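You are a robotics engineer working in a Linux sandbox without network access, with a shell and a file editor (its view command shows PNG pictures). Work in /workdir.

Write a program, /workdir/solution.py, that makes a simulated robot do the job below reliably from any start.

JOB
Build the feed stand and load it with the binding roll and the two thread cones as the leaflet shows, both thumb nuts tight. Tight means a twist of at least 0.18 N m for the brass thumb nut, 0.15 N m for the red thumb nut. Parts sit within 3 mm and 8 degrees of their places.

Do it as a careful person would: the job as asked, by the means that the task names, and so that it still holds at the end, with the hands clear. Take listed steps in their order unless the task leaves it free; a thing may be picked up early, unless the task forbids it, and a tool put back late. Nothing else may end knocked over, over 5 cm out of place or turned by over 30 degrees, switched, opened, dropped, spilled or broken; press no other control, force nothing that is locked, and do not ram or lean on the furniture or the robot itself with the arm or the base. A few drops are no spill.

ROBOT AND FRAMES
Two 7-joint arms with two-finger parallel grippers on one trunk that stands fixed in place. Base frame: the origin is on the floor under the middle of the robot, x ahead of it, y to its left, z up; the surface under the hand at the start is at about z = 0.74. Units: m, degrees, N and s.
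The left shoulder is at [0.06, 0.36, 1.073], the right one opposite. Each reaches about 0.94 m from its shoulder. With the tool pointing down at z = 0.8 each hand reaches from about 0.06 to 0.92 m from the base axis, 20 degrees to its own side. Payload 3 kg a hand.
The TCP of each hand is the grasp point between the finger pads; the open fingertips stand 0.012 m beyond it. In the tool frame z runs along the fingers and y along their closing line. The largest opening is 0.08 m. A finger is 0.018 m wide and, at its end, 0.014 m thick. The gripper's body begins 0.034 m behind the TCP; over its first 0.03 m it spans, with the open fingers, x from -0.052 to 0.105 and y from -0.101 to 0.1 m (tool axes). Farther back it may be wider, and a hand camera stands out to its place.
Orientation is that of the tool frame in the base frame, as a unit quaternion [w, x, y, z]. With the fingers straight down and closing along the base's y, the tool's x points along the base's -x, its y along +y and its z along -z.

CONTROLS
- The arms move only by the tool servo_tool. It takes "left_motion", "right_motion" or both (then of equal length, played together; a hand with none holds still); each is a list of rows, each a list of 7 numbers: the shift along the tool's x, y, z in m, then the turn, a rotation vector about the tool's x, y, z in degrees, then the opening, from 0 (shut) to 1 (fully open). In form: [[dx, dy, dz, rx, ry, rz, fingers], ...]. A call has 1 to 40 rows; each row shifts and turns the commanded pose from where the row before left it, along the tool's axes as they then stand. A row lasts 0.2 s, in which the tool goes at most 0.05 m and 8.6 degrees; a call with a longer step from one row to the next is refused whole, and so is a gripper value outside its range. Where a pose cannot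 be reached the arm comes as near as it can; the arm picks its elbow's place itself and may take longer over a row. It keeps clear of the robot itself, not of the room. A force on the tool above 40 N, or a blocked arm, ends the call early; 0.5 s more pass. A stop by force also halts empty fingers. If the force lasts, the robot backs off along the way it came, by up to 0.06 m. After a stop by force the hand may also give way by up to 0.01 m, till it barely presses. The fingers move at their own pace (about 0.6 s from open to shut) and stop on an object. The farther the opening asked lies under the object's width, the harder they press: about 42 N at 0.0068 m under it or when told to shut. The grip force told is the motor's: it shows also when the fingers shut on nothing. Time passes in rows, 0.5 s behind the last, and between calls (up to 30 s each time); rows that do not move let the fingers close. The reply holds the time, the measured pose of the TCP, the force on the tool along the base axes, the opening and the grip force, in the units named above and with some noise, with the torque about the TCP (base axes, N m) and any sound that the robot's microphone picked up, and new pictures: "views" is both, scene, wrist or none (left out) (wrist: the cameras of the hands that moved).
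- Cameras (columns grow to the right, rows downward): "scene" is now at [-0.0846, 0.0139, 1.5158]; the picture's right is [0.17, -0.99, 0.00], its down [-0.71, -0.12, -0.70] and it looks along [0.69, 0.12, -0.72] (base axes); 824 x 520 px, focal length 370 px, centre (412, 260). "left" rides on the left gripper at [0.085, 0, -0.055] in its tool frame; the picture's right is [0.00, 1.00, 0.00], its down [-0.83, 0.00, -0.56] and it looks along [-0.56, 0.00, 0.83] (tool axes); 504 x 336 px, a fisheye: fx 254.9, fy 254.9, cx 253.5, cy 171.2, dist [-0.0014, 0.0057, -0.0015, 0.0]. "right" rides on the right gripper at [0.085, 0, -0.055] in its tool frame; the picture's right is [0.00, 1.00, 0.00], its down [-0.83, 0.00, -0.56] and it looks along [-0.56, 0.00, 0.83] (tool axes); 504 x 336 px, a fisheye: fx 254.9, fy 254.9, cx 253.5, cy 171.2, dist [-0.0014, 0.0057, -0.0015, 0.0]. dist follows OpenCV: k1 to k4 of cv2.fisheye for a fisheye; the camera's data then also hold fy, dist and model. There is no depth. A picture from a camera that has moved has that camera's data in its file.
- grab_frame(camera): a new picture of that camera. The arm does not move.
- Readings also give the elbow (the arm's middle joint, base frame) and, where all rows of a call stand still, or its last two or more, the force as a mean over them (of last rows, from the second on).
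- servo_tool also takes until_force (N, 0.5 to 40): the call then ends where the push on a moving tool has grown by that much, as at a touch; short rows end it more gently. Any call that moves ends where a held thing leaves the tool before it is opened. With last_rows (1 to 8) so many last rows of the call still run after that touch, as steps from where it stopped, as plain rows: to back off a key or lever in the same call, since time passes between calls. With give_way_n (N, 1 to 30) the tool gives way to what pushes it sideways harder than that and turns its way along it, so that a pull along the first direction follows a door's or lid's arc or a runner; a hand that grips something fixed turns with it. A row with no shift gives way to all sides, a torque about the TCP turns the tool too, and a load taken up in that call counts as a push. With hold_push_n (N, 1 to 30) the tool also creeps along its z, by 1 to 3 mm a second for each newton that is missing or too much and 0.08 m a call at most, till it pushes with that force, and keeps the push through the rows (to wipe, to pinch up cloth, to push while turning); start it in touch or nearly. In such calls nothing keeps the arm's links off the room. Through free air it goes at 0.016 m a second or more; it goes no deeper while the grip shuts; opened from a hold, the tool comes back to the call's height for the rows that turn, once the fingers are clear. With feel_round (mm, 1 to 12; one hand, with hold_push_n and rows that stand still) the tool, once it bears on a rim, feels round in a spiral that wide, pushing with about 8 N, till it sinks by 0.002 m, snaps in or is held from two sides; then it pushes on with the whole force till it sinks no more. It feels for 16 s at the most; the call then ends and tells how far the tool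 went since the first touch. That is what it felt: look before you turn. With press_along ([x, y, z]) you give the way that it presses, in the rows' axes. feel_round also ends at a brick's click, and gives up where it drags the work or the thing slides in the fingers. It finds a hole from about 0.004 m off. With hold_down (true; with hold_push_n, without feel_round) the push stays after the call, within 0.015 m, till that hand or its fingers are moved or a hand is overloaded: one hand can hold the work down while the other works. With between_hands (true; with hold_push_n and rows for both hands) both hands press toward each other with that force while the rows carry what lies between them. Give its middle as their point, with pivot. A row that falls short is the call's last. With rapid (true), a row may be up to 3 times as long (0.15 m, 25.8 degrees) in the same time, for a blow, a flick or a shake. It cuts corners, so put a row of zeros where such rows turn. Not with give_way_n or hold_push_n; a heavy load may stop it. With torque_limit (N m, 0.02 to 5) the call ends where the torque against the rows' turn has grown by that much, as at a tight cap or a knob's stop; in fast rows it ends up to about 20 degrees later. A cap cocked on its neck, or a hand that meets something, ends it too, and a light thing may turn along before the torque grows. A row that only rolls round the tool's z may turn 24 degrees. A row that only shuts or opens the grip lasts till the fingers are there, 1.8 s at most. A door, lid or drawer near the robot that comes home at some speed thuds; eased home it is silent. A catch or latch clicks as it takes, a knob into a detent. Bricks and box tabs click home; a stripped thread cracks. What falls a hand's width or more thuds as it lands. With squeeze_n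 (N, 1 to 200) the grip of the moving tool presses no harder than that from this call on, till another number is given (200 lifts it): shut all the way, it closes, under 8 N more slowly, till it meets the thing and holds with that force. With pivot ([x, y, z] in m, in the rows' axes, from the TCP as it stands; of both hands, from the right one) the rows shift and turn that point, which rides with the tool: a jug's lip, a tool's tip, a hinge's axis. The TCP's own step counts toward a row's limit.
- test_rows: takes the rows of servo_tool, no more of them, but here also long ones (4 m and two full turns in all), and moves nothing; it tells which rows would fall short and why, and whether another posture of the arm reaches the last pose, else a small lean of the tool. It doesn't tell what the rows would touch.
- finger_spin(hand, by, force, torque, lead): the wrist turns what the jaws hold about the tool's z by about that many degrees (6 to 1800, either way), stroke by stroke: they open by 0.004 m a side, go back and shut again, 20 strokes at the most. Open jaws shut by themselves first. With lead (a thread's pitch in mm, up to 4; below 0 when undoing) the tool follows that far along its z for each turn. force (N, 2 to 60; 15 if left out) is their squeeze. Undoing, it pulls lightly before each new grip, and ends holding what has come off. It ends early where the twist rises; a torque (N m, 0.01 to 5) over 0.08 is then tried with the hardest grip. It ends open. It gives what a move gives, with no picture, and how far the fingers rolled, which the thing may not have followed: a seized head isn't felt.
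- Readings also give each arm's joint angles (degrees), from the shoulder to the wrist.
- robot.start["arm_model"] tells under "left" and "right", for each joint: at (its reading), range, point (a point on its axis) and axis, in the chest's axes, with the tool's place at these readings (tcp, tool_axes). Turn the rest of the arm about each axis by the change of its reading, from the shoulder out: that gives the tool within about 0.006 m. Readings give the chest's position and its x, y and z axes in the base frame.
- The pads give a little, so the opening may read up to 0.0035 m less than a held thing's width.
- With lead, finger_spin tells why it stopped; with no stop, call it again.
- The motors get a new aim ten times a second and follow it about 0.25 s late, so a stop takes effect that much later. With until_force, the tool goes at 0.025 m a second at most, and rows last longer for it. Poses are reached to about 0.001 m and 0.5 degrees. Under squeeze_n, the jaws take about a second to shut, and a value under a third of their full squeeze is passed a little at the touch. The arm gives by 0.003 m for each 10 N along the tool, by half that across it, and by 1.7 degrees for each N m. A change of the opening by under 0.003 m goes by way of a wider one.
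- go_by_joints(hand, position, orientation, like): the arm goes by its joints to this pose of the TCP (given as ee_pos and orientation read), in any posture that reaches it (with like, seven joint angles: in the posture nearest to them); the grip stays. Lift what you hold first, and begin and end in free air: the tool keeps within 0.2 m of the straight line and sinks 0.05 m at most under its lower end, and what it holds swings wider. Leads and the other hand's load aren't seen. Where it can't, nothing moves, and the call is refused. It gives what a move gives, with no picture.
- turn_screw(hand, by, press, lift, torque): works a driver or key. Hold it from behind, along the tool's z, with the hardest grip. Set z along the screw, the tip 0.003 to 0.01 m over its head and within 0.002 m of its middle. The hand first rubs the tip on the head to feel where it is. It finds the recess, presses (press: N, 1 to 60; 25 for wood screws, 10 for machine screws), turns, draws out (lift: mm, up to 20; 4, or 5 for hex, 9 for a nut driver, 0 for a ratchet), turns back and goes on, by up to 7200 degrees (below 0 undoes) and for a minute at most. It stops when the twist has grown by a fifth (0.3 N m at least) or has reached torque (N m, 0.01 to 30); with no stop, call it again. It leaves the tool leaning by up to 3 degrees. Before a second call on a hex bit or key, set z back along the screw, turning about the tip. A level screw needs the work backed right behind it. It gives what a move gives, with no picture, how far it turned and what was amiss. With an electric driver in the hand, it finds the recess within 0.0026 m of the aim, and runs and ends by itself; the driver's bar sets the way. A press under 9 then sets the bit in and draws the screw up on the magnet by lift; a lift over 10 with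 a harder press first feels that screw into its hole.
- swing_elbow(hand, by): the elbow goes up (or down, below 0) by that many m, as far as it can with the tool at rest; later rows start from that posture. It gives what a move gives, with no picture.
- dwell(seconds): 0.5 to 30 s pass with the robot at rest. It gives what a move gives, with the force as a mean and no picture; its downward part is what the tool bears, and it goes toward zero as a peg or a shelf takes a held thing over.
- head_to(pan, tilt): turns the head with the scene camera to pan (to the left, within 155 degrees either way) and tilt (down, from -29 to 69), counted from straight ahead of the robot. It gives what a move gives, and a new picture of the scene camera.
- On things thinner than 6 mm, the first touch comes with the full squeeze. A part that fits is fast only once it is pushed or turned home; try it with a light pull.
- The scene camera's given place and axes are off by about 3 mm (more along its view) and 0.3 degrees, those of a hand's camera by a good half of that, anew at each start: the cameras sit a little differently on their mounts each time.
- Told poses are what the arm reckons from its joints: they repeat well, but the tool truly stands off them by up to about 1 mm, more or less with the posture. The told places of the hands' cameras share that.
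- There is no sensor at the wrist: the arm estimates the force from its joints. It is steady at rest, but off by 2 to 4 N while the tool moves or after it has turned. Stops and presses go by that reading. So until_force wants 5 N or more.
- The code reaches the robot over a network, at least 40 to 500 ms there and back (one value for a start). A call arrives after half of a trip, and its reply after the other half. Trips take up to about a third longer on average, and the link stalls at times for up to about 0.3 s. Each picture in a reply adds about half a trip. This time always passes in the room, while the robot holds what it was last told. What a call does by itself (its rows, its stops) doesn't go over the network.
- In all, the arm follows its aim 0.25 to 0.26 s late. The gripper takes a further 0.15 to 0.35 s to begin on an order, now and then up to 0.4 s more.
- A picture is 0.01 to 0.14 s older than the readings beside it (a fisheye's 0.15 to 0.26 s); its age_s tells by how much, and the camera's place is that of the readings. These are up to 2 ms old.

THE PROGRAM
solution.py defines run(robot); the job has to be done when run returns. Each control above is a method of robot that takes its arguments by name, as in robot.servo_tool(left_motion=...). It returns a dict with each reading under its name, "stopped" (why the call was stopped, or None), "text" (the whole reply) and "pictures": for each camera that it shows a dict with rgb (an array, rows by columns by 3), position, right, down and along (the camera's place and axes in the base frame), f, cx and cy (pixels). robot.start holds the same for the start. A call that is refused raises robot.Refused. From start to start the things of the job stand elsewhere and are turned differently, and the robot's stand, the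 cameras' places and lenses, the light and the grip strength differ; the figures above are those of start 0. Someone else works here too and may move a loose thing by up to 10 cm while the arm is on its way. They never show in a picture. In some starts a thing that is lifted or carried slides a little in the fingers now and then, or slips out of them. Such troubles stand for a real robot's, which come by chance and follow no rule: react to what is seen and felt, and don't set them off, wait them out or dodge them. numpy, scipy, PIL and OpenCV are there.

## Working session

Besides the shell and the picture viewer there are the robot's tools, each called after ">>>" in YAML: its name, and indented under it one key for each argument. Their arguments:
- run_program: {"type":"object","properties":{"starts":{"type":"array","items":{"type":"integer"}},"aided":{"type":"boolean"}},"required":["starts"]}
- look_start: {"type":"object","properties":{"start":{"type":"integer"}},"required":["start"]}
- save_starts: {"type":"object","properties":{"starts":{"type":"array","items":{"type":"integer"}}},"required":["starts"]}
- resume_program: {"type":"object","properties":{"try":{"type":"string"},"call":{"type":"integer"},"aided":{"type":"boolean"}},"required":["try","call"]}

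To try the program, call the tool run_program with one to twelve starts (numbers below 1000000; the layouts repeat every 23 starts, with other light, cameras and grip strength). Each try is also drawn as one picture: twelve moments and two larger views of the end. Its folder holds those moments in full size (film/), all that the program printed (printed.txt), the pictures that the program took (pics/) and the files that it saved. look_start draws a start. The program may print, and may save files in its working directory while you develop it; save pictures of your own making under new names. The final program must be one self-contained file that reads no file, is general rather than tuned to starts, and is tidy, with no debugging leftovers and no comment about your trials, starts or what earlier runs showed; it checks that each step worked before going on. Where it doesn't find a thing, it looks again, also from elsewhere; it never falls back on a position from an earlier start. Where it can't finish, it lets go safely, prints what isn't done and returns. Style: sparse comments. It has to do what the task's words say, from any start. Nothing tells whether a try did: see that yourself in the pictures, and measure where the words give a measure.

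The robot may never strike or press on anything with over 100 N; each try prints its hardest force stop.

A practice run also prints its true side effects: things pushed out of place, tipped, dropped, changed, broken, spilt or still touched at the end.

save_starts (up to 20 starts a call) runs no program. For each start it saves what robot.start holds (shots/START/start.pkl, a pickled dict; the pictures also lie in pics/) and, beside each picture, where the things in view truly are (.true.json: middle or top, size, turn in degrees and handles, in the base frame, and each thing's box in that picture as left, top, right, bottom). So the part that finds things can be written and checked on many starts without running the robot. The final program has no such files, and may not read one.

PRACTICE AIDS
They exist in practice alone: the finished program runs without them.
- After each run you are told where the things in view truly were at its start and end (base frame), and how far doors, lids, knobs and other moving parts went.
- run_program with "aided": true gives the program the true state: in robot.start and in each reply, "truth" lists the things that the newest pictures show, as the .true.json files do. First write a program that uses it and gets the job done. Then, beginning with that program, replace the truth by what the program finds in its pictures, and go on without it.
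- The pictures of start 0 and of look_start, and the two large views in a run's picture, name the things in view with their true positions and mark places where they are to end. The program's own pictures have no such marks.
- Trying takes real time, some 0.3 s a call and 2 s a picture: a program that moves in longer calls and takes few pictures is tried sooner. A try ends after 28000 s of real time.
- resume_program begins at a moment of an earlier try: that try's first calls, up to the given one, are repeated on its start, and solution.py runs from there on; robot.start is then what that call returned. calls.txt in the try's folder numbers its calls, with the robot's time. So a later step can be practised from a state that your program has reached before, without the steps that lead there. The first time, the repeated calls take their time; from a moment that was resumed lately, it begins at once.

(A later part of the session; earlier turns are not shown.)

```bash
cd /workdir; cat src/e_arm.py src/f_plan.py
```

```text
# ---------------------------------------------------------------- arms

class Trouble(Exception):
    """A step did not go as planned."""


def packed(low, high, radius):
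    """Spheres that fill a box."""
    lines = [np.linspace(a + radius, b - radius, int(np.ceil((b - a - 2 * radius) / (1.4 * radius))) + 1)
             for a, b in zip(low, high)]
    return grid(*lines, [radius + 0.5])


HAND = np.vstack([packed((-22, -101, -68), (22, 101, -34), 10), packed((-29, -101, -110), (29, 101, -60), 22),
                  packed((-54, -19, -82), (-26, 19, -42), 12), packed((22, -21, -100), (108, 21, -40), 14),
                  grid([0], [0], [-140, -190, -240], [56])])
REST_JOINTS, LINK_BEADS = [7, 2, -8, 114, 0, 64, -1], 9


def hand_beads(opening):
    z = np.array([9.5, 4, -2, -9, -16, -23, -30])
    inner, outer = np.interp(z, [-34, -6], [12, 0]) + 2.5, np.interp(z, [-24, -6, 12], [29, 16, 14]) - 2.5
    finger = [(x, opening / 2 + y, h, 2.5) for h, *ys in zip(z, inner, outer) for y in ys for x in (-6.5, 0, 6.5)]
    return np.vstack([finger, np.multiply(finger, [1, -1, 1, 1]), HAND])


def carried(tools, beads):
    places = beads[:, :3] @ tools[:, :3, :3].transpose(0, 2, 1) + tools[:, None, :3, 3]
    return np.dstack([places, np.broadcast_to(beads[:, 3], places.shape[:2])])


def tool_at(place, yaw=0.):
    return pose(place, turn(z=yaw) @ DOWN)


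class Arm:
    def __init__(self, robot, side):
        self.robot, self.side, self.sign = robot, side, 1 if side == 'left' else -1
        self.shoulder = np.array([60, 360 * self.sign, 1073.])
        self.rest = tool_at((590, 370 * self.sign, 1120))
        self.mount, self.mat_colour = np.eye(4), None
        self.held = self.hold = self.grip_width = None
        self.bumps = []
        self.read(robot.start)
        self.opening = self.width

    def read(self, reply):
        self.reply, self.width = reply, 1000 * reply[self.side + '_opening']
        axes = Rotation.from_quat(np.roll(reply[self.side + '_orientation'], -1)).as_matrix()
        self.tool = pose(1000 * np.array(reply[self.side + '_ee_pos']), axes)
        self.force, self.moment, self.joints = (np.array(reply[self.side + name]) for name in ('_ft_force', '_moment', '_joint angles'))
        if self.held:
            self.held.T = self.tool @ self.hold

    def posture(self, tools):
        """For an arm in one plane with the tool: wrist, direction of the forearm, last joint, and a cost of the reach."""
        along = tools[:, :3, 2]
        knuckle = tools[:, :3, 3] - 210 * along
        across = unit(np.cross(along, knuckle - self.shoulder))
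        ahead = np.cross(across, along)
        wrist = knuckle - 88 * ahead
        line, stretch = unit(wrist - self.shoulder), np.linalg.norm(wrist - self.shoulder, axis=1)
        droop = 0.211 + np.arccos(np.clip((stretch ** 2 + 393 ** 2 - 327 ** 2) / (2 * stretch * 393), -1, 1))[:, None]
        forearm = np.cos(droop) * line + np.sin(droop) * np.cross(line, across)
        roll = -np.degrees(np.arctan2(dot(ahead, tools[:, :3, 1]), -dot(ahead, tools[:, :3, 0])))
        roll = (roll + 45 * self.sign + 180) % 360 - 180
        bend = angle(line, along) - np.degrees(droop[:, 0]) - 20 * ramp(stretch, 680, 620)
        twist = angle(across, unit(np.cross(line, UP)))
        wound = abs(roll) + 25 * ramp(twist, 20, 55)
        over = -self.sign * tools[:, 1, 3]
        cost = (ramp(stretch, 675, 715) + ramp(bend, 15, 0) + ramp(twist, 15, 55) + ramp(wound, 100, 148) / 2
                + ramp(over, 120, 260))
        for bump in self.bumps:
            alike = (tools[:, :3, :3] * bump[:3, :3]).sum((1, 2)) > 2.75
            cost += 4 * (alike & (np.linalg.norm(tools[:, :3, 3] - bump[:3, 3], axis=1) < 70))
        within = (stretch < 715) & (bend > 0) & (twist < 55) & (wound < 148) & (over < 260)
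        return wrist, forearm, roll - 45 * self.sign, np.where(within, cost, np.inf)

    def beads(self, tools, opening):
        """Spheres round the hand, wrist, forearm and elbow at each of these poses. Rolling the hand swings the elbow."""
        wrist, forearm, roll, _ = self.posture(tools)
        inward = self.sign * unit(np.cross(wrist - self.shoulder, -tools[:, :3, 2]))
        links = [np.c_[wrist - back * forearm + aside * inward, 66 + 25 * abs(inward[:, 2])]
                 for back, aside in grid([0, 70, 140, 210], [0, 68])]
        elbow = wrist - 384 * forearm
        elbow[:, 1] -= 0.003 * (elbow[:, 0] - self.shoulder[0]) * roll
        links.append(np.c_[elbow, np.full(len(tools), 115)])
        return np.hstack([carried(tools, hand_beads(opening)), np.stack(links, 1)])

    def coordinates(self, T):
        """Place, lean and yaw, with the yaw counted within the range of the last joint."""
        lean = swing(-UP, T[:3, 2])
        yaw = heading((turn(*-lean) @ T[:3, :3] @ DOWN)[:, 0])
        near = heading(T[:3, 3] - self.shoulder) + self.posture(T[None])[2][0]
        return np.r_[T[:3, 3], lean[:2], (yaw - near + 180) % 360 - 180 + near]

    def line(self, start, end, step=45.):
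        a, b = self.coordinates(start), self.coordinates(end)
        degrees = 8 - max(np.hypot(*a[3:5]), np.hypot(*b[3:5])) / 40
        count = int(max(np.linalg.norm((b - a)[:3]) / step, np.linalg.norm((b - a)[3:]) / degrees)) + 1
        return [pose(q[:3], turn(*q[3:5]) @ turn(z=q[5]) @ DOWN) for q in np.linspace(a, b, count + 1)[1:]]

    def call(self, control, **arguments):
        try:
            self.read(getattr(self.robot, control)(**arguments))
        except self.robot.Refused as reason:
            raise Trouble(f'the {self.side} arm refused a move: {reason}')

    @property
    def swivel(self):
        """How far the elbow has drifted round from where the last joint's angle would have it."""
        return abs(self.joints[2] + 0.18 * self.joints[6] - REST_JOINTS[2])

    def unswivel(self):
        self.call('go_by_joints', hand=self.side, position=list(self.rest[:3, 3] / 1000), orientation=[0, 0, 1, 0],
                  like=REST_JOINTS)
        log('follow', self, [self.rest], {})

    def follow(self, poses, views='none', **options):
        """Runs through the poses, one row each. Tells whether it got to the end without a stop."""
        while poses:
            part, poses = poses[:40], poses[40:]
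            changes = [inverse(a) @ b for a, b in zip([self.tool] + part, part)]
            rows = [[*map(float, c[:3, 3] / 1000), *map(float, Rotation.from_matrix(c[:3, :3]).as_rotvec(degrees=True)),
                     float(np.clip(self.opening / 80, 0, 1))] for c in changes]
            self.call('servo_tool', **{self.side + '_motion': rows}, views='none' if poses else views, **options)
            log('follow', self, part, options)
            if self.held and ('left the tool' in str(self.reply['stopped']) or self.width < self.grip_width - 7):
                thing, self.held = self.held, None
                thing.lose()
                raise Trouble(f'the {thing.name} slipped out of the fingers')
            if self.reply['stopped']:
                return False
        return True

    def move(self, *ends, step=45., look=False):
        """Goes through free air, and takes a picture at the end if asked to."""
        poses = []
        for start, end in zip((self.tool,) + ends, ends):
            poses += self.line(start, end, step) + [end]
        through = self.follow(poses + poses[-1:] * 2 * look, 'wrist' if look else 'none')
        if not through or np.linalg.norm(self.tool[:3, 3] - ends[-1][:3, 3]) > 8:
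            self.bumps.append(self.tool)
            raise Trouble(f'the {self.side} arm ' + ('fell short' if through else 'was stopped'))
        return self.view(self.reply) if look else None

    def feel(self, end, step, force):
        """Goes slowly toward a pose until it touches something. Tells how much of the way is left."""
        self.follow(self.line(self.tool, end, step), until_force=force)
        return np.linalg.norm(self.tool[:3, 3] - end[:3, 3])

    def roll(self, by, rate, pitch=0., rests=0):
        """Turns the hand about its own axis, sinking as on a thread."""
        angles = np.linspace(0, by, int(np.ceil(abs(by) / rate)) + 1)[1:]
        poses = [raised(spun(self.tool, a), -pitch * a / 360) for a in angles]
        self.follow(poses + poses[-1:] * rests)

    def fingers(self, opening, **options):
        self.opening = opening
        self.follow([self.tool] * 3, **options)

    def view(self, reply):
        view = View(reply['pictures'][self.side], self.tool, self.width, self.mount, self.mat_colour)
        self.mat_colour = view.mat_colour
        log('view', self, view)
        return view

# ---------------------------------------------------------------- planning

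# Width between the fingers, squeeze, and grips: height on the part and how far it lies beyond the grasp point.
GRASPS = {
    'washer': (50, 15, [(2, 6), (3, 10.5)]), 'pad': (50.6, 12, [(4, 5), (5, 9.5)]), 'plate': (60, 20, [(4, 5), (5, 9.5)]),
    'white flange': (38, 25, [(9, 8), (11.5, 8.5)]), 'yellow flange': (30, 25, [(10, 6.5), (13, 8)]),
    'roller': (16, 20, [(16, 2)]), 'spring': (16, 12, [(8, 6)]), 'roll': (30, 40, [(25, 0)]),
    'brass nut': (31, 20, [(7.5, 8), (10.5, 9.5)]), 'red nut': (25, 20, [(7.5, 8), (10.5, 9.5)]),
    'pin': (8, 25, [(70, 0), (50, 9.5)]), 'mast': (12, 40, [(158, 0), (115, 6)]), 'guide': (20, 25, [(19, 2)]),
    'holder': (29, 20, [(33, 0), (29, 4), (36, 6)]), 'red cone': (37, 25, [(80, 0), (62, 0)]), 'black cone': (37, 25, [(80, 0), (62, 0)]),
}
PITCHES = (0, 10, 18, 26, 33, 39, 45, 53, 62, 70, 77, 90, 100, 110, 117, 124, 135)
FINGER_ROOM, HOVER, ROLL_WALL, ROLL_ASIDE, HUB_HEIGHT = 11, 50, 33, 14, 12

Grip = namedtuple('Grip', 'tool width opening cost')
Plan = namedtuple('Plan', 'cost arm thing grip tool goal')
NO_PLAN = Plan(np.inf, *[None] * 5)


class Goal:
    """A place for a part, given in the frame of its host. The part meets its post `entry` above that place."""

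    def __init__(self, host, offset, entry=0., kind='mat', step=None):
        self.host, self.offset, self.entry, self.kind, self.step = host, offset, entry, kind, step

    @property
    def T(self):
        return self.host.T @ self.offset if self.host else self.offset

    @property
    def seat(self):
        return raised(self.T, -HUB_HEIGHT * (self.kind == 'hub'))

    def height(self, thing):
        return thing.T[2, 3] - self.seat[2, 3]


def spins(thing, lying=False):
    """The turns that leave a part as it is, or that the fingers undo if it lies."""
    step = {'guide': 360, 'mast': 10 if lying else 90}.get(thing.name, 10)
    turns = [pose(axes=turn(z=a)) for a in range(0, 360, step)]
    if lying and thing.name in EITHER_WAY_UP:
        turns += [pose(UP * thing.shape.height, turn(x=180)) @ T for T in turns]
    return np.array(turns)


def grips(thing):
    width, _, heights = GRASPS[thing.name]
    lying, room, found = thing.lying, FINGER_ROOM + 7 * thing.lying, []
    if lying:
        shares = (0.5, 0.62, 0.75, 0.36, 0.22) if thing.name == 'mast' else (0.5, 0.28)
        heights = heights * (thing.name != 'mast') + [(share * thing.shape.height, 8) for share in shares]
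    for rank, (height, beyond) in enumerate(heights):
        for pitch, yaw in grid(sorted({*PITCHES, *np.negative(PITCHES)}), [0, 180] if thing.name == 'guide' else [0]):
            for aside in (-ROLL_WALL, ROLL_WALL) if thing.name == 'roll' else [0]:
                lean = np.radians(abs(abs(pitch) - tilt(thing.T)))
                if lean < (0.55 if thing.name == 'mast' and lying else 1):
                    least = 12 - (width / 2 - 1.8 - 9 * np.sin(lean)) / np.cos(lean) if lying else 0
                    tool = pose(UP * height, turn(z=yaw) @ turn(y=pitch) @ DOWN) @ pose((0, aside, -max(beyond, least)))
                    found.append(Grip(tool, width, width + room, 0.3 * rank + abs(pitch) / 20 + 0.3 * (pitch != 0)))
    if lying and thing.shape.height < 60:
        length = thing.shape.height
        found.append(Grip(pose(UP * length / 2, turn(x=90)) @ pose((0, 0, -4)), length, length + room, 3))
    return sorted(found, key=lambda grip: grip.cost)


def rank(part):
    return STEPS.index(part.goal.step) if part.goal else len(STEPS)


def under(lower, upper):
    return lower.goal and upper.goal and lower.goal.step.post == upper.goal.step.post and rank(lower) < rank(upper)


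def way_out(T):
    return T[:3, 2] if tilt(T) < 60 else UP


def backed(tools, by):
    tools = tools.copy()
    tools[:, :3, 3] += by
    return tools


def crowding(gaps, least, enough):
    return np.where(gaps < least, np.inf, 3 * ramp(gaps, enough, least) ** 2)


class Planner:
    """Chooses arms, grips and ways that are in reach and touch nothing."""

    def __init__(self, bench, arms):
        self.bench, self.arms = bench, arms

    def gaps(self, beads, *but):
        walls = (self.bench.wall_distance(beads[..., :3]) - beads[..., 3]).min(-1)
        return np.minimum(self.bench.room(beads, self.bench.things(*but)), walls)

    def ground(self, beads):
        return (self.bench.ground_distance(beads[..., :3]) - beads[..., 3]).min(-1)

    def strain(self, arm, tools, opening, *but):
        """The cost of being at these poses."""
        beads = arm.beads(tools, opening)
        return arm.posture(tools)[3] + crowding(self.gaps(beads, *but), 2.5, 12) + crowding(self.ground(beads), 0.9, 3)

    def picking(self, arm, thing, grip):
        """The cost and tool pose of the best way to take a thing with this grip."""
        tools, opening = thing.T @ spins(thing, thing.lying) @ grip.tool, grip.opening
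        costs = arm.posture(tools)[3]
        leaning = 8 < tilt(thing.T) < 60
        for back in [*np.outer([0, 12, 28, 50, 80], way_out(thing.T)), *np.outer([20, 45] * int(leaning), UP)]:
            left = np.flatnonzero(costs < np.inf)
            if len(left):
                poses = backed(tools[left], back)
                costs[left] = np.maximum(costs[left], self.strain(arm, poses, opening, thing))
                if thing.name != 'roll':
                    costs[left[self.bench.room(arm.beads(poses, opening), [thing]) < 1.2]] = np.inf
        return grip.cost + costs.min(), tools[costs.argmin()]

    def placing(self, arm, thing, tool, width, goal):
        """The cost, the part's pose from the goal, and the height to let go at, for a tool posed so on the part."""
        turns = spins(thing)
        if goal.kind == 'hub':
            toward = unit(tool[:3, 1] * dot(tool[:3, 1], tool[:3, 3]) * [1, 1, 0])
            turns = np.vstack([turns @ pose(3 * toward + side * ROLL_ASIDE * np.cross(UP, toward)) for side in (-1, 1)])
        tools, opening = goal.T @ turns @ tool, width + FINGER_ROOM
        costs, heights = arm.posture(tools)[3], np.zeros(len(tools))
        if goal.kind == 'thread' and angle(tool[:3, 2], -UP) > 3:
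            return np.inf, None, 0
        left, but = np.flatnonzero(costs < np.inf), [thing] + [self.bench.base] * (goal.kind == 'hub')
        while len(left):
            beads = arm.beads(backed(tools[left], heights[left, None] * UP), opening)
            short = np.maximum(2 - self.gaps(beads, *but), 0.5 - self.ground(beads))
            left, short = left[short > 0], short[short > 0]
            heights[left] += np.maximum(short, 1.5)
            costs[heights > max(goal.entry - 10, 0)] = np.inf
            left = left[costs[left] < np.inf]
        for back in (9, 25, 50, goal.entry + HOVER):
            left = np.flatnonzero(costs < np.inf)
            if len(left):
                poses = backed(tools[left], np.minimum(heights[left, None] + back, goal.entry + HOVER) * UP)
                costs[left] = np.maximum(costs[left], self.strain(arm, poses, opening, *but))
        if goal.kind == 'hub':
            costs += self.strain(arm, goal.T @ np.array([pusher(T[:3, 3], 60) for T in turns]), 60, thing)
        if goal.kind == 'thread':
            costs += abs(arm.posture(tools)[2] + 45 * arm.sign - 120) / 60
        costs += heights / 30
        return costs.min(), turns[costs.argmin()], heights[costs.argmin()]

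    def direct(self, thing, goal, picks, limit=np.inf):
        """The best plan that takes a thing to a goal in one go. picks keeps what was worked out for taking it."""
        best = NO_PLAN._replace(cost=limit)
        for k, grip in enumerate(grips(thing)):
            for arm in self.arms:
                if grip.cost < best.cost - 0.3:
                    if (arm, k) not in picks:
                        picks[arm, k] = self.picking(arm, thing, grip)
                    cost, tool = picks[arm, k]
                    if cost < best.cost:
                        cost += self.placing(arm, thing, grip.tool, grip.width, goal)[0]
                    if cost < best.cost:
                        best = Plan(cost, arm, thing, grip, tool, goal)
        return best if best.arm else NO_PLAN

    def spots(self, thing, toward):
        """Free places on the mat for a part, the best first."""
        bench = self.bench
        places = apply(bench.mat, grid(np.arange(-140, 101, 10), np.arange(-400, 401, 10), [MAT_TOP - TABLE_TOP]))
        columns = bench.screens(thing)
        room = (np.linalg.norm(places[:, None, :2] - columns[:, :2], axis=2) - columns[:, 2]).min(1)
        room = np.minimum(room, box_distance(places, bench.base.T, [*-BASE_HALF, 0], [*BASE_HALF, 12])) - thing.shape.radius
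        edge = np.array([bench.inside_mat(place)[0] for place in places]) - thing.shape.radius
        costs = crowding(room, 15, 50) + crowding(edge, 3, 20) + apart(places.T, toward) / 150
        for _ in range(5):
            if costs.min() < np.inf:
                place = places[costs.argmin()]
                yield Goal(None, pose(place, bench.mat[:3, :3])), crowding(room[costs.argmin()], 15, 50)
                costs[apart(places.T, place) < 70] = np.inf

    def layings(self, arm):
        """Tool poses that bring the held part down on the mat in any attitude, the best first."""
        thing, ends = arm.held, []
        for spot, _ in self.spots(thing, arm.tool[:3, 3]):
            for share, yaw in grid([0, 0.5, 1], [0, 45, -45, 90, -90]):
                axes = turn(z=yaw) @ turn(*share * swing(arm.tool[:3, 2], -UP)) @ thing.T[:3, :3]
                T = thing.shape.rested(spot.T[:3, 3], axes, MAT_TOP)
                cost = self.strain(arm, raised(T @ inverse(arm.hold), 10)[None], arm.grip_width + FINGER_ROOM, thing)[0]
                ends.append((cost + self.footing(thing, T) + abs(yaw) / 90, T @ inverse(arm.hold)))
        return [end for cost, end in sorted(ends, key=first)[:3] if cost < np.inf]

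    def footing(self, thing, T):
        """The cost of leaving a part at this pose: it should keep off the others and the mat's edge, and not fall far."""
        axis = np.c_[apply(T, np.linspace(0, thing.shape.height, 9)[:, None] * UP), np.full(9, thing.shape.radius)]
        edge = min(self.bench.inside_mat(place)[0] for place in axis[:, :3])
        if self.bench.on_base(axis[:, :3], thing.shape.radius + 5).any():
            return np.inf
        return crowding(self.gaps(axis, thing), 5, 25) + crowding(edge, -15, 15) + (axis[4, 2] - MAT_TOP) / 20

    def plan(self, thing, goal, depth=2):
        """The next move for a part: to its goal, or to a place from where it is easier to handle."""
        picks = {}
        best = self.direct(thing, goal, picks)
        detour = 8 if thing.name in (*RODS, 'guide', 'spring') else 2.5

        def better(stop, extra, depth):
            plan = self.direct(thing, stop, picks, best.cost - extra) if extra < best.cost else NO_PLAN
            if plan.arm:
                with self.bench.supposing({thing: stop.T}):
                    plan = plan._replace(cost=plan.cost + extra + self.plan(thing, goal, depth).cost)
            return min(best, plan, key=first)

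        if depth and best.cost > detour + 0.5:
            for toward in [goal.T] + [arm.rest for arm in self.arms if thing.lying]:
                for stop, cost in self.spots(thing, toward[:3, 3]):
                    best = better(stop, detour + cost, 0)
        if depth > 1 and best.cost > detour + 11 and thing.lying:
            for stop, cost in self.spots(thing, thing.middle - [280, 0, 0]):
                for yaw in (90, -90, 60, -60, 120, -120, 30, -30, 0):
                    T = thing.shape.rested(stop.T[:3, 3], turn(z=yaw) @ turn(y=90 + thing.shape.taper), MAT_TOP)
                    if best.cost > 2 * detour + 14:
                        best = better(Goal(None, T), detour + cost + self.footing(thing, T), 1)
        return best

    def takes(self, thing):
        """All ways to take a thing, with no goal for it."""
        for grip in grips(thing):
            for arm in self.arms:
                cost, tool = self.picking(arm, thing, grip)
                yield Plan(cost, arm, thing, grip, tool, None)

    def graspable(self, thing, moves):
        """Whether a thing could be taken once parts had been moved to these poses, or away."""
        with self.bench.supposing(moves):
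            return any(plan.cost < 5 + 3 * thing.lying + plan.grip.cost for plan in self.takes(thing))

    def aside(self, thing, needed, moves):
        """A plan that sets a thing down before the base so that the needed one can be taken."""
        picks = {}
        for stop, _ in self.spots(thing, apply(self.bench.base.T, [-BASE_HALF[0] - 45, 0, 0])):
            plan = self.direct(thing, stop, picks)
            if plan.arm and self.graspable(needed, {**moves, thing: stop.T}):
                return plan
        return min([NO_PLAN, *self.takes(thing)], key=first) if tilt(thing.T) > 8 else NO_PLAN

    def clearing(self, thing, movable):
        """A plan that moves one of the fewest parts that keep the hand from a thing."""
        away = {part: None for part in movable if part is not thing and apart(part.middle, thing.middle) < 300}
        if not self.graspable(thing, away):
            return NO_PLAN
        for part in sorted(away, key=lambda part: (rank(part), -apart(part.middle, thing.middle))):
            fewer = {other: None for other in away if other is not part}
            if not any(under(other, part) for other in fewer) and self.graspable(thing, fewer):
                away = fewer
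        tops = [part for part in away if not any(under(part, other) for other in away)]
        return min([NO_PLAN] + [self.aside(part, thing, away) for part in tops], key=first)

    def freeing(self, thing, moves):
        """A plan that gets a stray part into the open, if need be by first taking fitted parts off again."""
        plan = self.aside(thing, thing, moves)
        if plan.arm or thing.last is None:
            return plan
        fast = [part for part in self.bench.parts if part.goal and (part.goal.step.post == SPINDLE or part.name in ('plate', 'pad'))]
        return self.clearing(thing, [part for part in self.bench.parts if part.T is not None and part not in fast])

    def next_move(self, things, goal):
        """The move for one of these like parts, or first for a part that is in its way or would be shut in by it."""
        loose = [part for part in self.bench.parts if not part.seated and part.T is not None and part not in things]
        for part in loose:
            if self.bench.astray(part) and (rescue := self.freeing(part, {})).arm:
                return rescue
        plan = min((self.plan(thing, goal) for thing in things), key=first)
        if plan.cost > 9:
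            plan = min([plan] + [self.clearing(thing, loose) for thing in things], key=first)
        if not plan.arm:
            plan = min([NO_PLAN] + [plan for thing in things for plan in self.takes(thing)], key=first)
        if not plan.arm:
            return min((self.freeing(thing, {}) for thing in things), key=first)
        for part in loose if plan.goal is goal else ():
            if apart(part.middle, goal.T[:3, 3]) < 250 and not part.standing and not self.graspable(part, {plan.thing: goal.T}):
                if (rescue := self.freeing(part, {plan.thing: goal.T})).arm:
                    return rescue
        return plan

    def lookout(self, arm, tool, out):
        """A pose from which the camera sees the place of a grasp from another side."""
        choices = grid([70, 110, 150], [70, -70, 40, -40, 0])
        tools = np.array([spun(shifted(tool, back * out), roll) for back, roll in choices])
        beads = arm.beads(tools, 80)
        costs = arm.posture(tools)[3] + crowding(self.gaps(beads), 2.5, 30) + (choices[:, 0] - abs(choices[:, 1])) / 40
        return tools[costs.argmin()]

    def vantage(self, goal):
        """An arm and a pose for a close look at a post."""
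        top = 180 if goal.step.name == 'mast' else 85 if goal.step.name == 'pin' else goal.entry
        choices = grid([60, 90, 130], range(0, 360, 20))
        tools = np.array([tool_at(goal.T[:3, 3] + UP * (top + back), yaw) for back, yaw in choices])
        costs = [self.strain(arm, tools, 80) + choices[:, 0] / 30 for arm in self.arms]
        k, n = np.unravel_index(np.argmin(costs), np.shape(costs))
        return self.arms[k], tools[n]

    def route(self, arm, end):
        """The lowest arch to a pose that keeps clear of all that is known and over any loose part, if need be off the wall."""
        start, best = arm.tool, (-np.inf, None)
        load = arm.held and np.c_[apply(arm.hold, arm.held.shape.edges[::5, :3]), np.ones(len(arm.held.shape.edges[::5]))]
        near = apart(start[:3, 3], end[:3, 3]) < 40
        limits = [np.inf] + [self.bench.free_y] * int(max(start[1, 3], end[1, 3]) > self.bench.free_y)
        for height, limit in grid(np.arange(min(start[2, 3], end[2, 3]) - 30 * near, 1120, 15), limits):
            tops = [raised(T, max(height - T[2, 3], 0)) for T in (start, end)]
            corners = [start, tops[0], *[shifted(T, [0, min(limit - T[1, 3], 0), 0]) for T in tops], tops[1], end]
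            corners = [b for a, b in zip(corners, corners[1:]) if not np.allclose(a, b)] or [end]
            poses = np.array([start] + sum([arm.line(a, b, 20) for a, b in zip([start] + corners, corners)], []))
            hand, links = np.split(arm.beads(poses, max(arm.opening, arm.width)), [-LINK_BEADS], axis=1)
            if arm.held:
                hand = np.hstack([hand, carried(poses, load)])
            away = np.minimum(*[apart(poses[:, :3, 3].T, T[:3, 3]) for T in (start, end)])
            if (hand[away > 30, :, 2] < 855).any() or np.isinf(arm.posture(poses)[3][away > 30]).any():
                continue
            spare = min((gaps - np.minimum(min(gaps[0], gaps[-1], 20) - 1 + away, 20)).min()
                        for gaps in (self.gaps(hand, arm.held), self.gaps(links, arm.held)))
            best = max(best, (spare, corners), key=first)
            if spare >= 0:
                break
        if best[0] < -14:
            raise Trouble(f'no clear way for the {arm.side} arm')
        return best[1]


def pusher(aside, distance):
    """The open hand, from the top of the hub, behind a roll that lies so far aside."""
    return tool_at(distance * unit(aside * [1, 1, 0]) + UP * 16, heading(aside) + 180)
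```

```bash
cd /workdir; cat src/g_eyes.py src/h_job.py
```

```text
# ---------------------------------------------------------------- looking

class Eyes:
    """Takes the pictures and keeps the bench up to date."""

    def __init__(self, bench, arms, planner):
        self.bench, self.arms, self.planner = bench, arms, planner

    def park(self, arm):
        if np.linalg.norm(arm.tool[:3, 3] - arm.rest[:3, 3]) > 20:
            arm.move(*self.planner.route(arm, arm.rest))
        if arm.swivel > 12:
            arm.unswivel()

    def travel(self, arm, end, look=False):
        far = apart(arm.tool[:3, 3], end[:3, 3]) > 100
        for other in self.arms:
            if other is not arm or (not arm.held and arm.swivel > (12 if far else 20)):
                self.park(other)
        return arm.move(*self.planner.route(arm, end), look=look)

    def overview(self, arm, again=0):
        """High poses from which a hand sees its half of the table."""
        x, y, _ = self.bench.base.T[:3, 3]
        stops = [[(-115, 130, 0), (-115, 380, 0), (75, 330, -90), (75, 150, 70)],
                 [(-130, 260, 0), (-20, 380, 70), (60, 250, -30), (-20, 40, -140), (-60, 60, 60)]][again]
        return [tool_at((x + dx, y + arm.sign * dy, 1020), arm.sign * yaw) for dx, dy, yaw in stops]

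    def find_base(self, views):
        base, places = self.bench.base, grid(np.arange(450, 950, 5.), np.arange(-400, 500, 5.), [MAT_TOP + 12])
        blue = np.max([view.colour(view.project(places), BLUE) * view.shows(places) for view in views], 0)
        place = places[cv2.blur(blue.reshape(100, -1), (68, 30)).argmax()] - 12 * UP
        line, others = np.arange(-30, 31, 3.), self.bench.screens(base, *[part for part in self.bench.parts if part.seated])
        score, T = max((search(base.shape, pose(place, turn(z=a)), views, others, grid(line, line, [0]))
                        for a in range(-21, 22, 3)), key=first)
        T, _ = refine(base.shape, T, views, others, [5, 5, 0, 0.1, 0.1, 2], windows=(6, 4, 3, 2))
        score = likeness(base.shape, T, views, others)[0]
        log('base', T, score)
        return T if score > 0.4 else None

    def survey(self):
        """Finds the base, calibrates both cameras on it, and finds the mat and the parts."""
        bench, views, high = self.bench, [], []
        for arm in self.arms:
            arm.move(raised(arm.tool, max(0, 1020 - arm.tool[2, 3])), arm.rest)
            arm.unswivel()
        for y in (150, 30, 280):
            views.append(self.arms[0].move(tool_at((560, y, 1020)), look=True))
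            bench.base.T = self.find_base(views)
            if bench.base.T is not None:
                break
        else:
            raise Trouble('the base is not to be seen')
        for arm in self.arms:
            over = bench.base.T[:3, 3] * [1, 1, 0] + [0, 40 * arm.sign, 0]
            round_base = [tool_at(over + z * UP, heading(over - arm.shoulder) + arm.sign * yaw)
                          for z, yaw in ((990, 80), (905, 80), (905, 0), (905, -80), (905, -160))]
            views = [arm.move(T, look=True) for T in self.overview(arm) + round_base]
            arm.move(raised(arm.tool, 115), arm.rest)
            self.park(arm)
            bench.base.T, share = refine(bench.base.shape, bench.base.T, views, np.zeros((0, 5)), [5, 5, 0, 0.1, 0.1, 2],
                                         mount=arm.mount, windows=(8, 6, 4, 3, 2, 2, 1.5, 1.5))
            log('calibrated', arm, bench.base.T, share)
            high += views[:5]
        line = np.arange(-40, 41, 2.)
        _, T = search(SHAPES['mat'], raised(bench.base.T, TABLE_TOP - MAT_TOP), high, bench.screens(), grid(line, line, [0]))
        bench.mat, _ = refine(SHAPES['mat'], T, high, bench.screens(), [5, 5, 0.1, 0, 0, 1])
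        for part in bench.parts:
            score = bench.find(part, high)
            log('found', part, score)

    def seek(self, thing, goal=None):
        """Looks for a part on its post and round the place where it was last, then all over the table."""
        if goal and thing.last is not None and apart(thing.last, goal.T[:3, 3]) < 60:
            views = [self.travel(*self.planner.vantage(goal), look=True)]
            self.inspect_host(goal, views)
            if self.on_post(thing, goal, views, goal.entry + 14):
                return
        rounds = [[(arm, T) for T in self.overview(arm, again)] for again in (0, 1) for arm in self.arms]
        if thing.last is not None:
            arm = min(self.arms, key=lambda arm: apart(arm.shoulder, thing.last))
            out = unit((thing.last - arm.shoulder) * [1, 1, 0])
            over = arm.shoulder + out * min(apart(arm.shoulder, thing.last) - 30, 740) - 80 * UP
            over[1] = min(over[1], self.bench.free_y)
            tools = np.array([tool_at(over, heading(out) + arm.sign * yaw) for yaw in range(70, -131, -20)])
            tools = tools[self.planner.strain(arm, tools, 80) < np.inf]
            if len(tools):
                rounds.insert(0, [(arm, T) for T in tools[[0, len(tools) // 2, -1]]])
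        views, before = [], None
        for stops in rounds:
            for arm, T in stops:
                if self.planner.strain(arm, T[None], 80)[0] < np.inf:
                    views.append(self.travel(arm, T, look=True))
                    self.watch(views[-1])
            score = self.bench.find(thing, views)
            log('found', thing, score)
            if score > thing.sure or (score > thing.fair and before is not None and apart(before, thing.middle) < 6):
                return
            before = thing.middle if score else None
        if thing.T is None:
            raise Trouble(f'the {thing.name} is not to be found')

    def watch(self, view):
        """Gives up the loose parts that a picture should show and does not. Tells whether there are any."""
        line, gone = np.arange(-3, 4, 1.5), []
        for part in self.bench.parts:
            if part.T is None or part.goal or part.standing or (part.last is not None and apart(part.last, part.middle) < 6):
                continue
            if np.linalg.norm(part.middle - view.eye) < 330:
                seen = part.shape, part.T, [view], self.bench.screens(part)
                if view.features(*seen[:2], seen[3])[1] > 0.6 and search(*seen, grid(line, line, [0]))[0] < 0.6 * part.fair:
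                    gone.append(part)
        for part in gone:
            log('gone', part.name)
            part.lose()
        return bool(gone)

    def inspect(self, thing, views):
        """Measures a part that should be where it was. Tells whether it is."""
        bench, shape, line = self.bench, thing.look, np.arange(-4., 5)
        others = bench.screens(thing)

        def fit(T, doubt=0.):
            uneven = tilt(T) > 3 or thing.goal or abs(bench.inside_mat(thing.middle)[0]) < shape.radius + 3
            lean = 1 if thing.name in RODS and not thing.goal else 4 if uneven else 0.4
            _, T = search(shape, T, views, others, grid(line, line, [0]))
            T, _ = refine(shape, T, views, others, [2, 2, 1 + lean / 4, lean, lean, 3])
            return support(shape, T, views, others) - doubt, T

        fits = [fit(thing.T)]
        if not thing.goal and thing.name not in RODS and (thing.last is not None or fits[0][0] < 0.08):
            fits += [fit(bench.match(thing, thing.middle, views, ways)[1], 0.02) for ways in bench.attitudes(thing, thing.middle)]
        _, T = max(fits, key=first)
        score = likeness(shape, T, views, others)[0]
        log('inspect', thing, T, views, score, fits[0][0])
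        if score > thing.fair:
            bench.settle(thing, T)
        return score > thing.fair

    def inspect_hold(self, arm, view):
        """Measures how a part sits in the fingers. Tells by how much it has moved."""
        thing, tool, views = arm.held, arm.tool, [view]
        shape, others = thing.shape, self.bench.screens(thing)
        firm, _ = refine(shape, thing.T, views, others, [0.6, 0.3, 0.6, 0.3, 0.7, 0.3], tool, windows=(3, 2, 1.5, 1.5))
        shifts, fits = grid(np.arange(-6., 7), [0], np.arange(-6., 14)) @ tool[:3, :3].T, []
        for a in (0, -3, 3, -6, 6, -10, 10, -15, 15, -21, 21, -28, 28):
            _, T = search(shape, tool @ pose(axes=turn(y=a)) @ arm.hold, views, others, shifts)
            T, _ = refine(shape, T, views, others, [1.5, 0.4, 2, 0.5, 3, 0.5], tool, windows=(4, 3, 2, 1.5))
            fits.append((support(shape, T, views, others) - 0.002 * angle(T[:3, 2], firm[:3, 2]), T))
        steady = support(shape, firm, views, others)
        best, slid = max(fits, key=first)
        T = slid if best > 1.8 * max(steady, 0) + 0.06 else firm
        log('hold', arm, firm, slid, views, [steady, best], T is slid)
        moved = np.linalg.norm(apply(T, shape.edges[:, :3]) - apply(thing.T, shape.edges[:, :3]), axis=1).max()
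        thing.T, arm.hold = T, inverse(tool) @ T
        return moved

    def inspect_host(self, goal, views):
        """Measures the base, and the lean of the pin or mast that a part is to go on."""
        bench, host = self.bench, goal.host
        T, share = refine(bench.base.shape, bench.base.T, views, bench.screens(bench.base), [1.5, 1.5, 0.8, 0.1, 0.1, 0.3],
                          pose(goal.T[:3, 3]), windows=(6, 4, 3, 2, 1.5))
        log('host', bench.base, T, views, share)
        if share < 0.3:
            raise Trouble('the base is not where it was')
        bench.move_base(T)
        if host is not bench.base:
            T, share = refine(host.shape, host.T, views, bench.screens(host), [0.15, 0.15, 0.3, 0.8, 0.8, 1],
                              raised(host.T, 10), windows=(6, 4, 3, 2, 1.5))
            log('host', host, T, views, share)
            if share > 0.3:
                bench.move_post(host, T)
            elif share < 0.2 and bench.stack(host) == [host]:
                host.lose()
                raise Trouble(f'the {host.name} is not in its socket')

    def on_post(self, thing, goal, views, highest):
        """Looks for a part on its post, up to so high over its seat. Tells whether it is there."""
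        shape, others, seat = thing.shape, self.bench.screens(thing), goal.seat
        line = np.arange(-1.5, 1.6, 0.75)
        _, T = max((search(shape, seat @ pose(UP * h), views, others, grid(line, line, line))
                    for h in np.arange(0, highest + 1, 3)), key=first)
        T, share = refine(shape, seat @ pose(UP * (T[2, 3] - seat[2, 3])), views, others, [0.5, 0.5, 2, 0.8, 0.8, 2])
        score = likeness(shape, T, views, others)[0]
        log('onpost', thing, goal, T, views, score, share)
        if score + share < {'spring': 1.05, 'pin': 0.85, 'mast': 0.88}.get(thing.name, 0.73):
            return False
        thing.T, thing.goal, thing.standing = T, goal, False
        thing.seated = goal.height(thing) < 4 and goal.kind != 'thread'
        return True

# ---------------------------------------------------------------- the job

# Each step: the part, its post, the height of its foot over the base's foot, and the height at which it meets the post.
Step = namedtuple('Step', 'name post foot entry')
STEPS = [Step(*step) for step in [
    ('roller', ROLLER_PIN, 12, 47), ('washer', SPINDLE, 12, 86), ('white flange', SPINDLE, 16, 86),
    ('roll', SPINDLE, 31, 86), ('yellow flange', SPINDLE, 44, 86), ('spring', SPINDLE, 61, 86),
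    ('brass nut', SPINDLE, 76.9, 85),
    *[(name, socket, *heights) for name, *heights in (('pin', 12, 29.6), ('plate', 30, 96), ('pad', 33, 96), ('holder', 41, 96))
      for socket in SOCKETS],
    ('black cone', SOCKETS[0], 41, 96), ('red cone', SOCKETS[1], 41, 96),
    ('mast', MAST_SOCKET, 12, 42), ('guide', MAST_SOCKET, 162, 180), ('red nut', MAST_SOCKET, 184.2, 192)]]
THREADS = {'brass nut': (1.25, 0.18), 'red nut': (1.0, 0.15)}  # pitch, and the least twist in N m
TRIES = 16


class Job:
    def __init__(self, robot):
        self.bench, self.arms = Bench(), [Arm(robot, side) for side in ('left', 'right')]
        self.planner = Planner(self.bench, self.arms)
        self.eyes = Eyes(self.bench, self.arms, self.planner)

    def pick(self, plan):
        """Takes a part as planned, unless it turns out to lie otherwise."""
        arm, thing, eyes = plan.arm, plan.thing, self.eyes
        on_part, out = inverse(thing.T) @ plan.tool, way_out(thing.T)
        arm.opening, views = plan.grip.opening, []
        for lookout in (self.planner.lookout(arm, plan.tool, out), None):
            views.append(eyes.travel(arm, shifted(thing.T @ on_part, 28 * out) if lookout is None else lookout, look=True))
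            if not eyes.inspect(thing, views):
                thing.lose(mistaken=True)
            if eyes.watch(views[-1]) or thing.T is None:
                return False
            change = inverse(plan.tool) @ thing.T @ on_part
            if np.linalg.norm(change[:3, 3]) > 5 or tilt(change) > 6:
                return False
        tool = thing.T @ on_part
        arm.move(shifted(tool, 20 * out))
        if arm.feel(tool, 4, 10) > 2.5 and arm.feel(tool, 2, 10) > 2.5:
            arm.bumps.append(arm.tool)
            raise Trouble(f'the fingers met something at the {thing.name}')
        arm.fingers(0, squeeze_n=GRASPS[thing.name][1])
        log('grip', arm, plan)
        if abs(arm.width - plan.grip.width) > 6.5:
            raise Trouble(f'the fingers missed the {thing.name}')
        rise = max(45, thing.goal.entry - thing.goal.height(thing) + 25) * out if thing.goal else 45 * UP
        self.bench.take(thing)
        arm.held, arm.grip_width = thing, max(plan.grip.width, arm.width)
        arm.hold = shifted(inverse(plan.grip.tool), (inverse(arm.tool) @ tool)[:3, 3] * [1, 0, 1])
        arm.move(shifted(arm.tool, rise), step=12)
        return True

    def lower(self, arm, goal):
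        """Brings the held part onto its goal, down to where it can be let go."""
        thing, misses = arm.held, 0
        for _ in range(7):
            cost, spin, release = self.planner.placing(arm, thing, inverse(arm.hold), arm.grip_width, goal)
            if cost == np.inf or misses > 2:
                break

            def at(height, nudge=0):
                aside = turn(z=nudge) @ [0.7 * (misses + 1) * bool(nudge), 0, 0]
                return shifted(goal.T @ spin @ inverse(arm.hold), aside + height * way_out(goal.T))

            view = self.eyes.travel(arm, at(goal.entry + HOVER + 35 * (thing.name == 'mast')), look=True)
            moved = self.eyes.inspect_hold(arm, view)
            if goal.host:
                self.eyes.inspect_host(goal, [view])
            if moved > 3:
                continue
            for nudge in ([0], [0, 90, 180, 270, 360], [45, 135, 225, 315])[misses]:
                arm.move(at(goal.entry + 6, nudge))
                log('aim', arm, goal)
                if goal.kind in ('mat', 'thread'):
                    left = arm.feel(at(goal.entry - 2, nudge), 1.2, 6)
                    log('touch', arm, left)
                    if left < 4.5 or goal.kind == 'mat':
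                        return spin
                    continue
                left = arm.feel(at(goal.entry - 6, nudge), 1.2, 7)
                log('entry', arm, left)
                if left < 2:
                    arm.feel(at(release + 4), 5, 9)
                    left = arm.feel(at(release - (release == 0)), 1.5, 8)
                    log('down', arm, left)
                    return spin
            misses += 1
        raise Trouble(f'the {thing.name} would not go to its place')

    def let_go(self, arm):
        arm.held = None
        arm.fingers(arm.grip_width + FINGER_ROOM)

    def put(self, arm, goal):
        thing = arm.held
        spin = self.lower(arm, goal)
        if goal.kind == 'thread':
            return self.screw(arm, goal)
        self.let_go(arm)
        clear = max(goal.T[2, 3] + goal.entry + 25 - thing.T[2, 3], 0) + 20
        thing.T = goal.T @ spin
        try:
            arm.move(raised(arm.tool, 20), step=10)
            view = arm.move(raised(arm.tool, clear), look=True)
            if goal.kind == 'hub':
                view = self.centre_roll(arm, goal, spin[:3, 3])
            if not (self.eyes.on_post(thing, goal, [view], 0) and thing.seated if goal.host else self.eyes.inspect(thing, [view])):
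                raise Trouble(f'the {thing.name} does not sit in its place')
        except Trouble:
            thing.lose()
            raise

    def centre_roll(self, arm, goal, aside):
        """Pushes the roll with two fingers till it drops over the hub."""
        arm.opening = 60
        self.eyes.travel(arm, raised(goal.T @ pusher(aside, 72), 60))
        arm.move(goal.T @ pusher(aside, 72), step=15)
        arm.feel(goal.T @ pusher(aside, 52), 3, 9)
        left = arm.feel(goal.T @ pusher(aside, 45), 1.2, 8)
        log('push', arm, left)
        return arm.move(goal.T @ pusher(aside, 54), raised(goal.T @ pusher(aside, 54), 85), step=25, look=True)

    def stroke(self, arm, start, squeeze, by, rate, pitch=0., stages=1):
        """Grips, turns clockwise, lets go and winds back. The fingers slip once the nut holds. Tells the most twist felt."""
        arm.move(start)
        arm.fingers(0, squeeze_n=squeeze)
        gripped, moments = arm.width > arm.grip_width - 6, []
        for _ in range(stages):
            arm.roll(by / stages, rate, pitch, 3 * (stages > 1))
            moments.append(arm.moment[2])
        log('stroke', arm, squeeze)
        self.let_go(arm)
        twist = np.ptp(moments + [arm.moment[2]])
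        log('twist', _r(np.subtract(moments, arm.moment[2]), 2), arm.moment) if stages > 1 else None
        arm.roll(arm.coordinates(arm.tool)[5] - arm.coordinates(start)[5], 20)
        if not gripped:
            raise Trouble('the nut has left its post')
        return twist

    def screw(self, arm, goal):
        """Runs the nut down with a light grip till it sinks no more, then tightens it with a firm one."""
        nut, axes, reach = arm.held, arm.tool[:3, :3], arm.hold[2, 3]
        (pitch, tight), height, arm.held = THREADS[nut.name], min(goal.height(nut), goal.entry), None

        def at(height):
            return pose(goal.T[:3, 3] + goal.T[:3, 2] * (max(height, 0) + reach), axes)

        def measure(above):
            view = arm.move(at(height + above), look=True)
            self.eyes.inspect_host(goal, [view])
            if not self.eyes.on_post(nut, goal, [view], goal.entry + 3):
                raise Trouble(f'the {nut.name} is not on its post')
            return goal.height(nut)

        try:
            for _ in range(7):
                count = 3 if height > 3.5 else 2
                for level in height - np.arange(count) * pitch * 2 / 3:
                    self.stroke(arm, at(level), 11, 240, 20 if count == 3 else 12, pitch)
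                before, height = height, measure(25)
                if before - height < 0.5 * pitch and height < 3.5:
                    break
            else:
                raise Trouble(f'the {nut.name} does not go down')
            twists = []
            while len(twists) < 2 or max(twists) < tight:
                if len(twists) > 3:
                    raise Trouble(f'the {nut.name} does not get tight')
                twists.append(self.stroke(arm, at(height), 30, 75, 5, stages=5))
            measure(25)
            arm.move(at(height + 45))
        except Trouble:
            nut.lose()
            raise
        nut.seated = True

    def screw_on(self, nut, goal):
        """Goes on with a nut that is already on its thread."""
        grip = grips(nut)[0]
        _, spin, arm = min(((*self.planner.placing(arm, nut, grip.tool, grip.width, goal)[:2], arm) for arm in self.arms), key=first)
        if spin is None:
            raise Trouble(f'the {nut.name} is out of reach')
        arm.opening, arm.grip_width, arm.hold = grip.opening, grip.width, inverse(grip.tool)
        self.eyes.inspect_host(goal, [self.eyes.travel(arm, raised(goal.T @ spin @ grip.tool, goal.height(nut) + 25), look=True)])
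        arm.held = nut
        self.screw(arm, goal)

    def set_down(self, arm):
        """Puts the held part on a free place of the mat, upright if that can be done."""
        thing = arm.held
        arm.follow(arm.line(arm.tool, raised(arm.tool, 40), 15))
        for spot, _ in self.planner.spots(thing, arm.tool[:3, 3]):
            with suppress(Trouble):
                self.put(arm, spot)
            if not arm.held:
                return
        for end in self.planner.layings(arm):
            with suppress(Trouble):
                if arm.held:
                    self.eyes.travel(arm, raised(end, 30))
                break
        if arm.held:
            arm.feel(raised(arm.tool, TABLE_TOP - arm.tool[2, 3]), 3, 6)
            thing.lose()
            self.let_go(arm)
            arm.move(raised(arm.tool, 60), step=15)

    def recover(self):
        """Frees the hands after a step has gone wrong."""
        for arm in self.arms:
            if arm.held:
                self.set_down(arm)
            if not arm.held and apart(arm.tool[:3, 3], arm.rest[:3, 3]) > 20:
                arm.fingers(min(max(arm.opening, arm.width + FINGER_ROOM), 80))
                arm.follow(arm.line(arm.tool, raised(arm.tool, max(30, 900 - arm.tool[2, 3])), 15))

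    def undone(self):
        done = [part.goal.step for part in self.bench.parts if part.seated]
        return [step for step in STEPS if step not in done]

    def goal(self, step):
        kind = 'hub' if step.name == 'roll' else 'thread' if step.name in THREADS else 'post'
        for part in self.bench.parts:
            if part.seated and part.name in RODS and part.goal.step.post == step.post:
                return Goal(part, pose(UP * (step.foot - part.goal.step.foot)), step.entry - step.foot, kind, step)
        return Goal(self.bench.base, pose((*step.post, step.foot)), step.entry - step.foot, kind, step)

    def missing(self, step):
        return [part for part in self.bench.parts if part.T is None and (part.name == step.name or part.last is not None)]

    def advance(self, step):
        """Makes the next move toward a step of the leaflet."""
        goal, parts = self.goal(step), self.bench.parts
        for part in self.missing(step):
            taken = any(other.goal and other.goal.step == step for other in parts)
            self.eyes.seek(part, goal if part.name == step.name and not taken else None)
        if self.missing(step) or step not in self.undone():
            return
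        things = [part for part in parts if part.name == step.name and not part.seated]
        things = [part for part in things if part.goal] or [part for part in things if self.bench.astray(part)] or things
        if goal.kind == 'thread' and things[0].goal:
            return self.screw_on(things[0], goal)
        plan = self.planner.next_move(things, goal)
        log('plan', step.name, plan, goal)
        if not plan.arm:
            things[0].lose(mistaken=True)
            raise Trouble(f'there is no way to take the {step.name}')
        try:
            if not self.pick(plan):
                return
            if plan.goal:
                self.put(plan.arm, plan.goal)
            else:
                self.set_down(plan.arm)
        except Trouble:
            if not plan.arm.held:
                plan.thing.lose()
            raise

    def build(self):
        tries = dict.fromkeys(STEPS, 0)
        try:
            self.eyes.survey()
            while steps := self.undone():
                tries[steps[0]] += 1
                if tries[steps[0]] > TRIES or any(arm.held for arm in self.arms):
                    raise Trouble(f'the {steps[0].name} could not be fitted')
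                try:
                    self.advance(steps[0])
                except Trouble as trouble:
                    print(f'Trying again: {trouble}.')
                    log('trouble', self)
                    with suppress(Trouble):
                        self.recover()
            print('The feed stand is built and loaded, and both thumb nuts are tight.')
        except Trouble as trouble:
            print(f'Stopped: {trouble}. Not fitted: {", ".join(step.name for step in self.undone())}.')
        for arm in self.arms:
            with suppress(Trouble):
                arm.move(raised(arm.tool, max(0, 1020 - arm.tool[2, 3])), arm.rest)


def run(robot):
    Job(robot).build()
```

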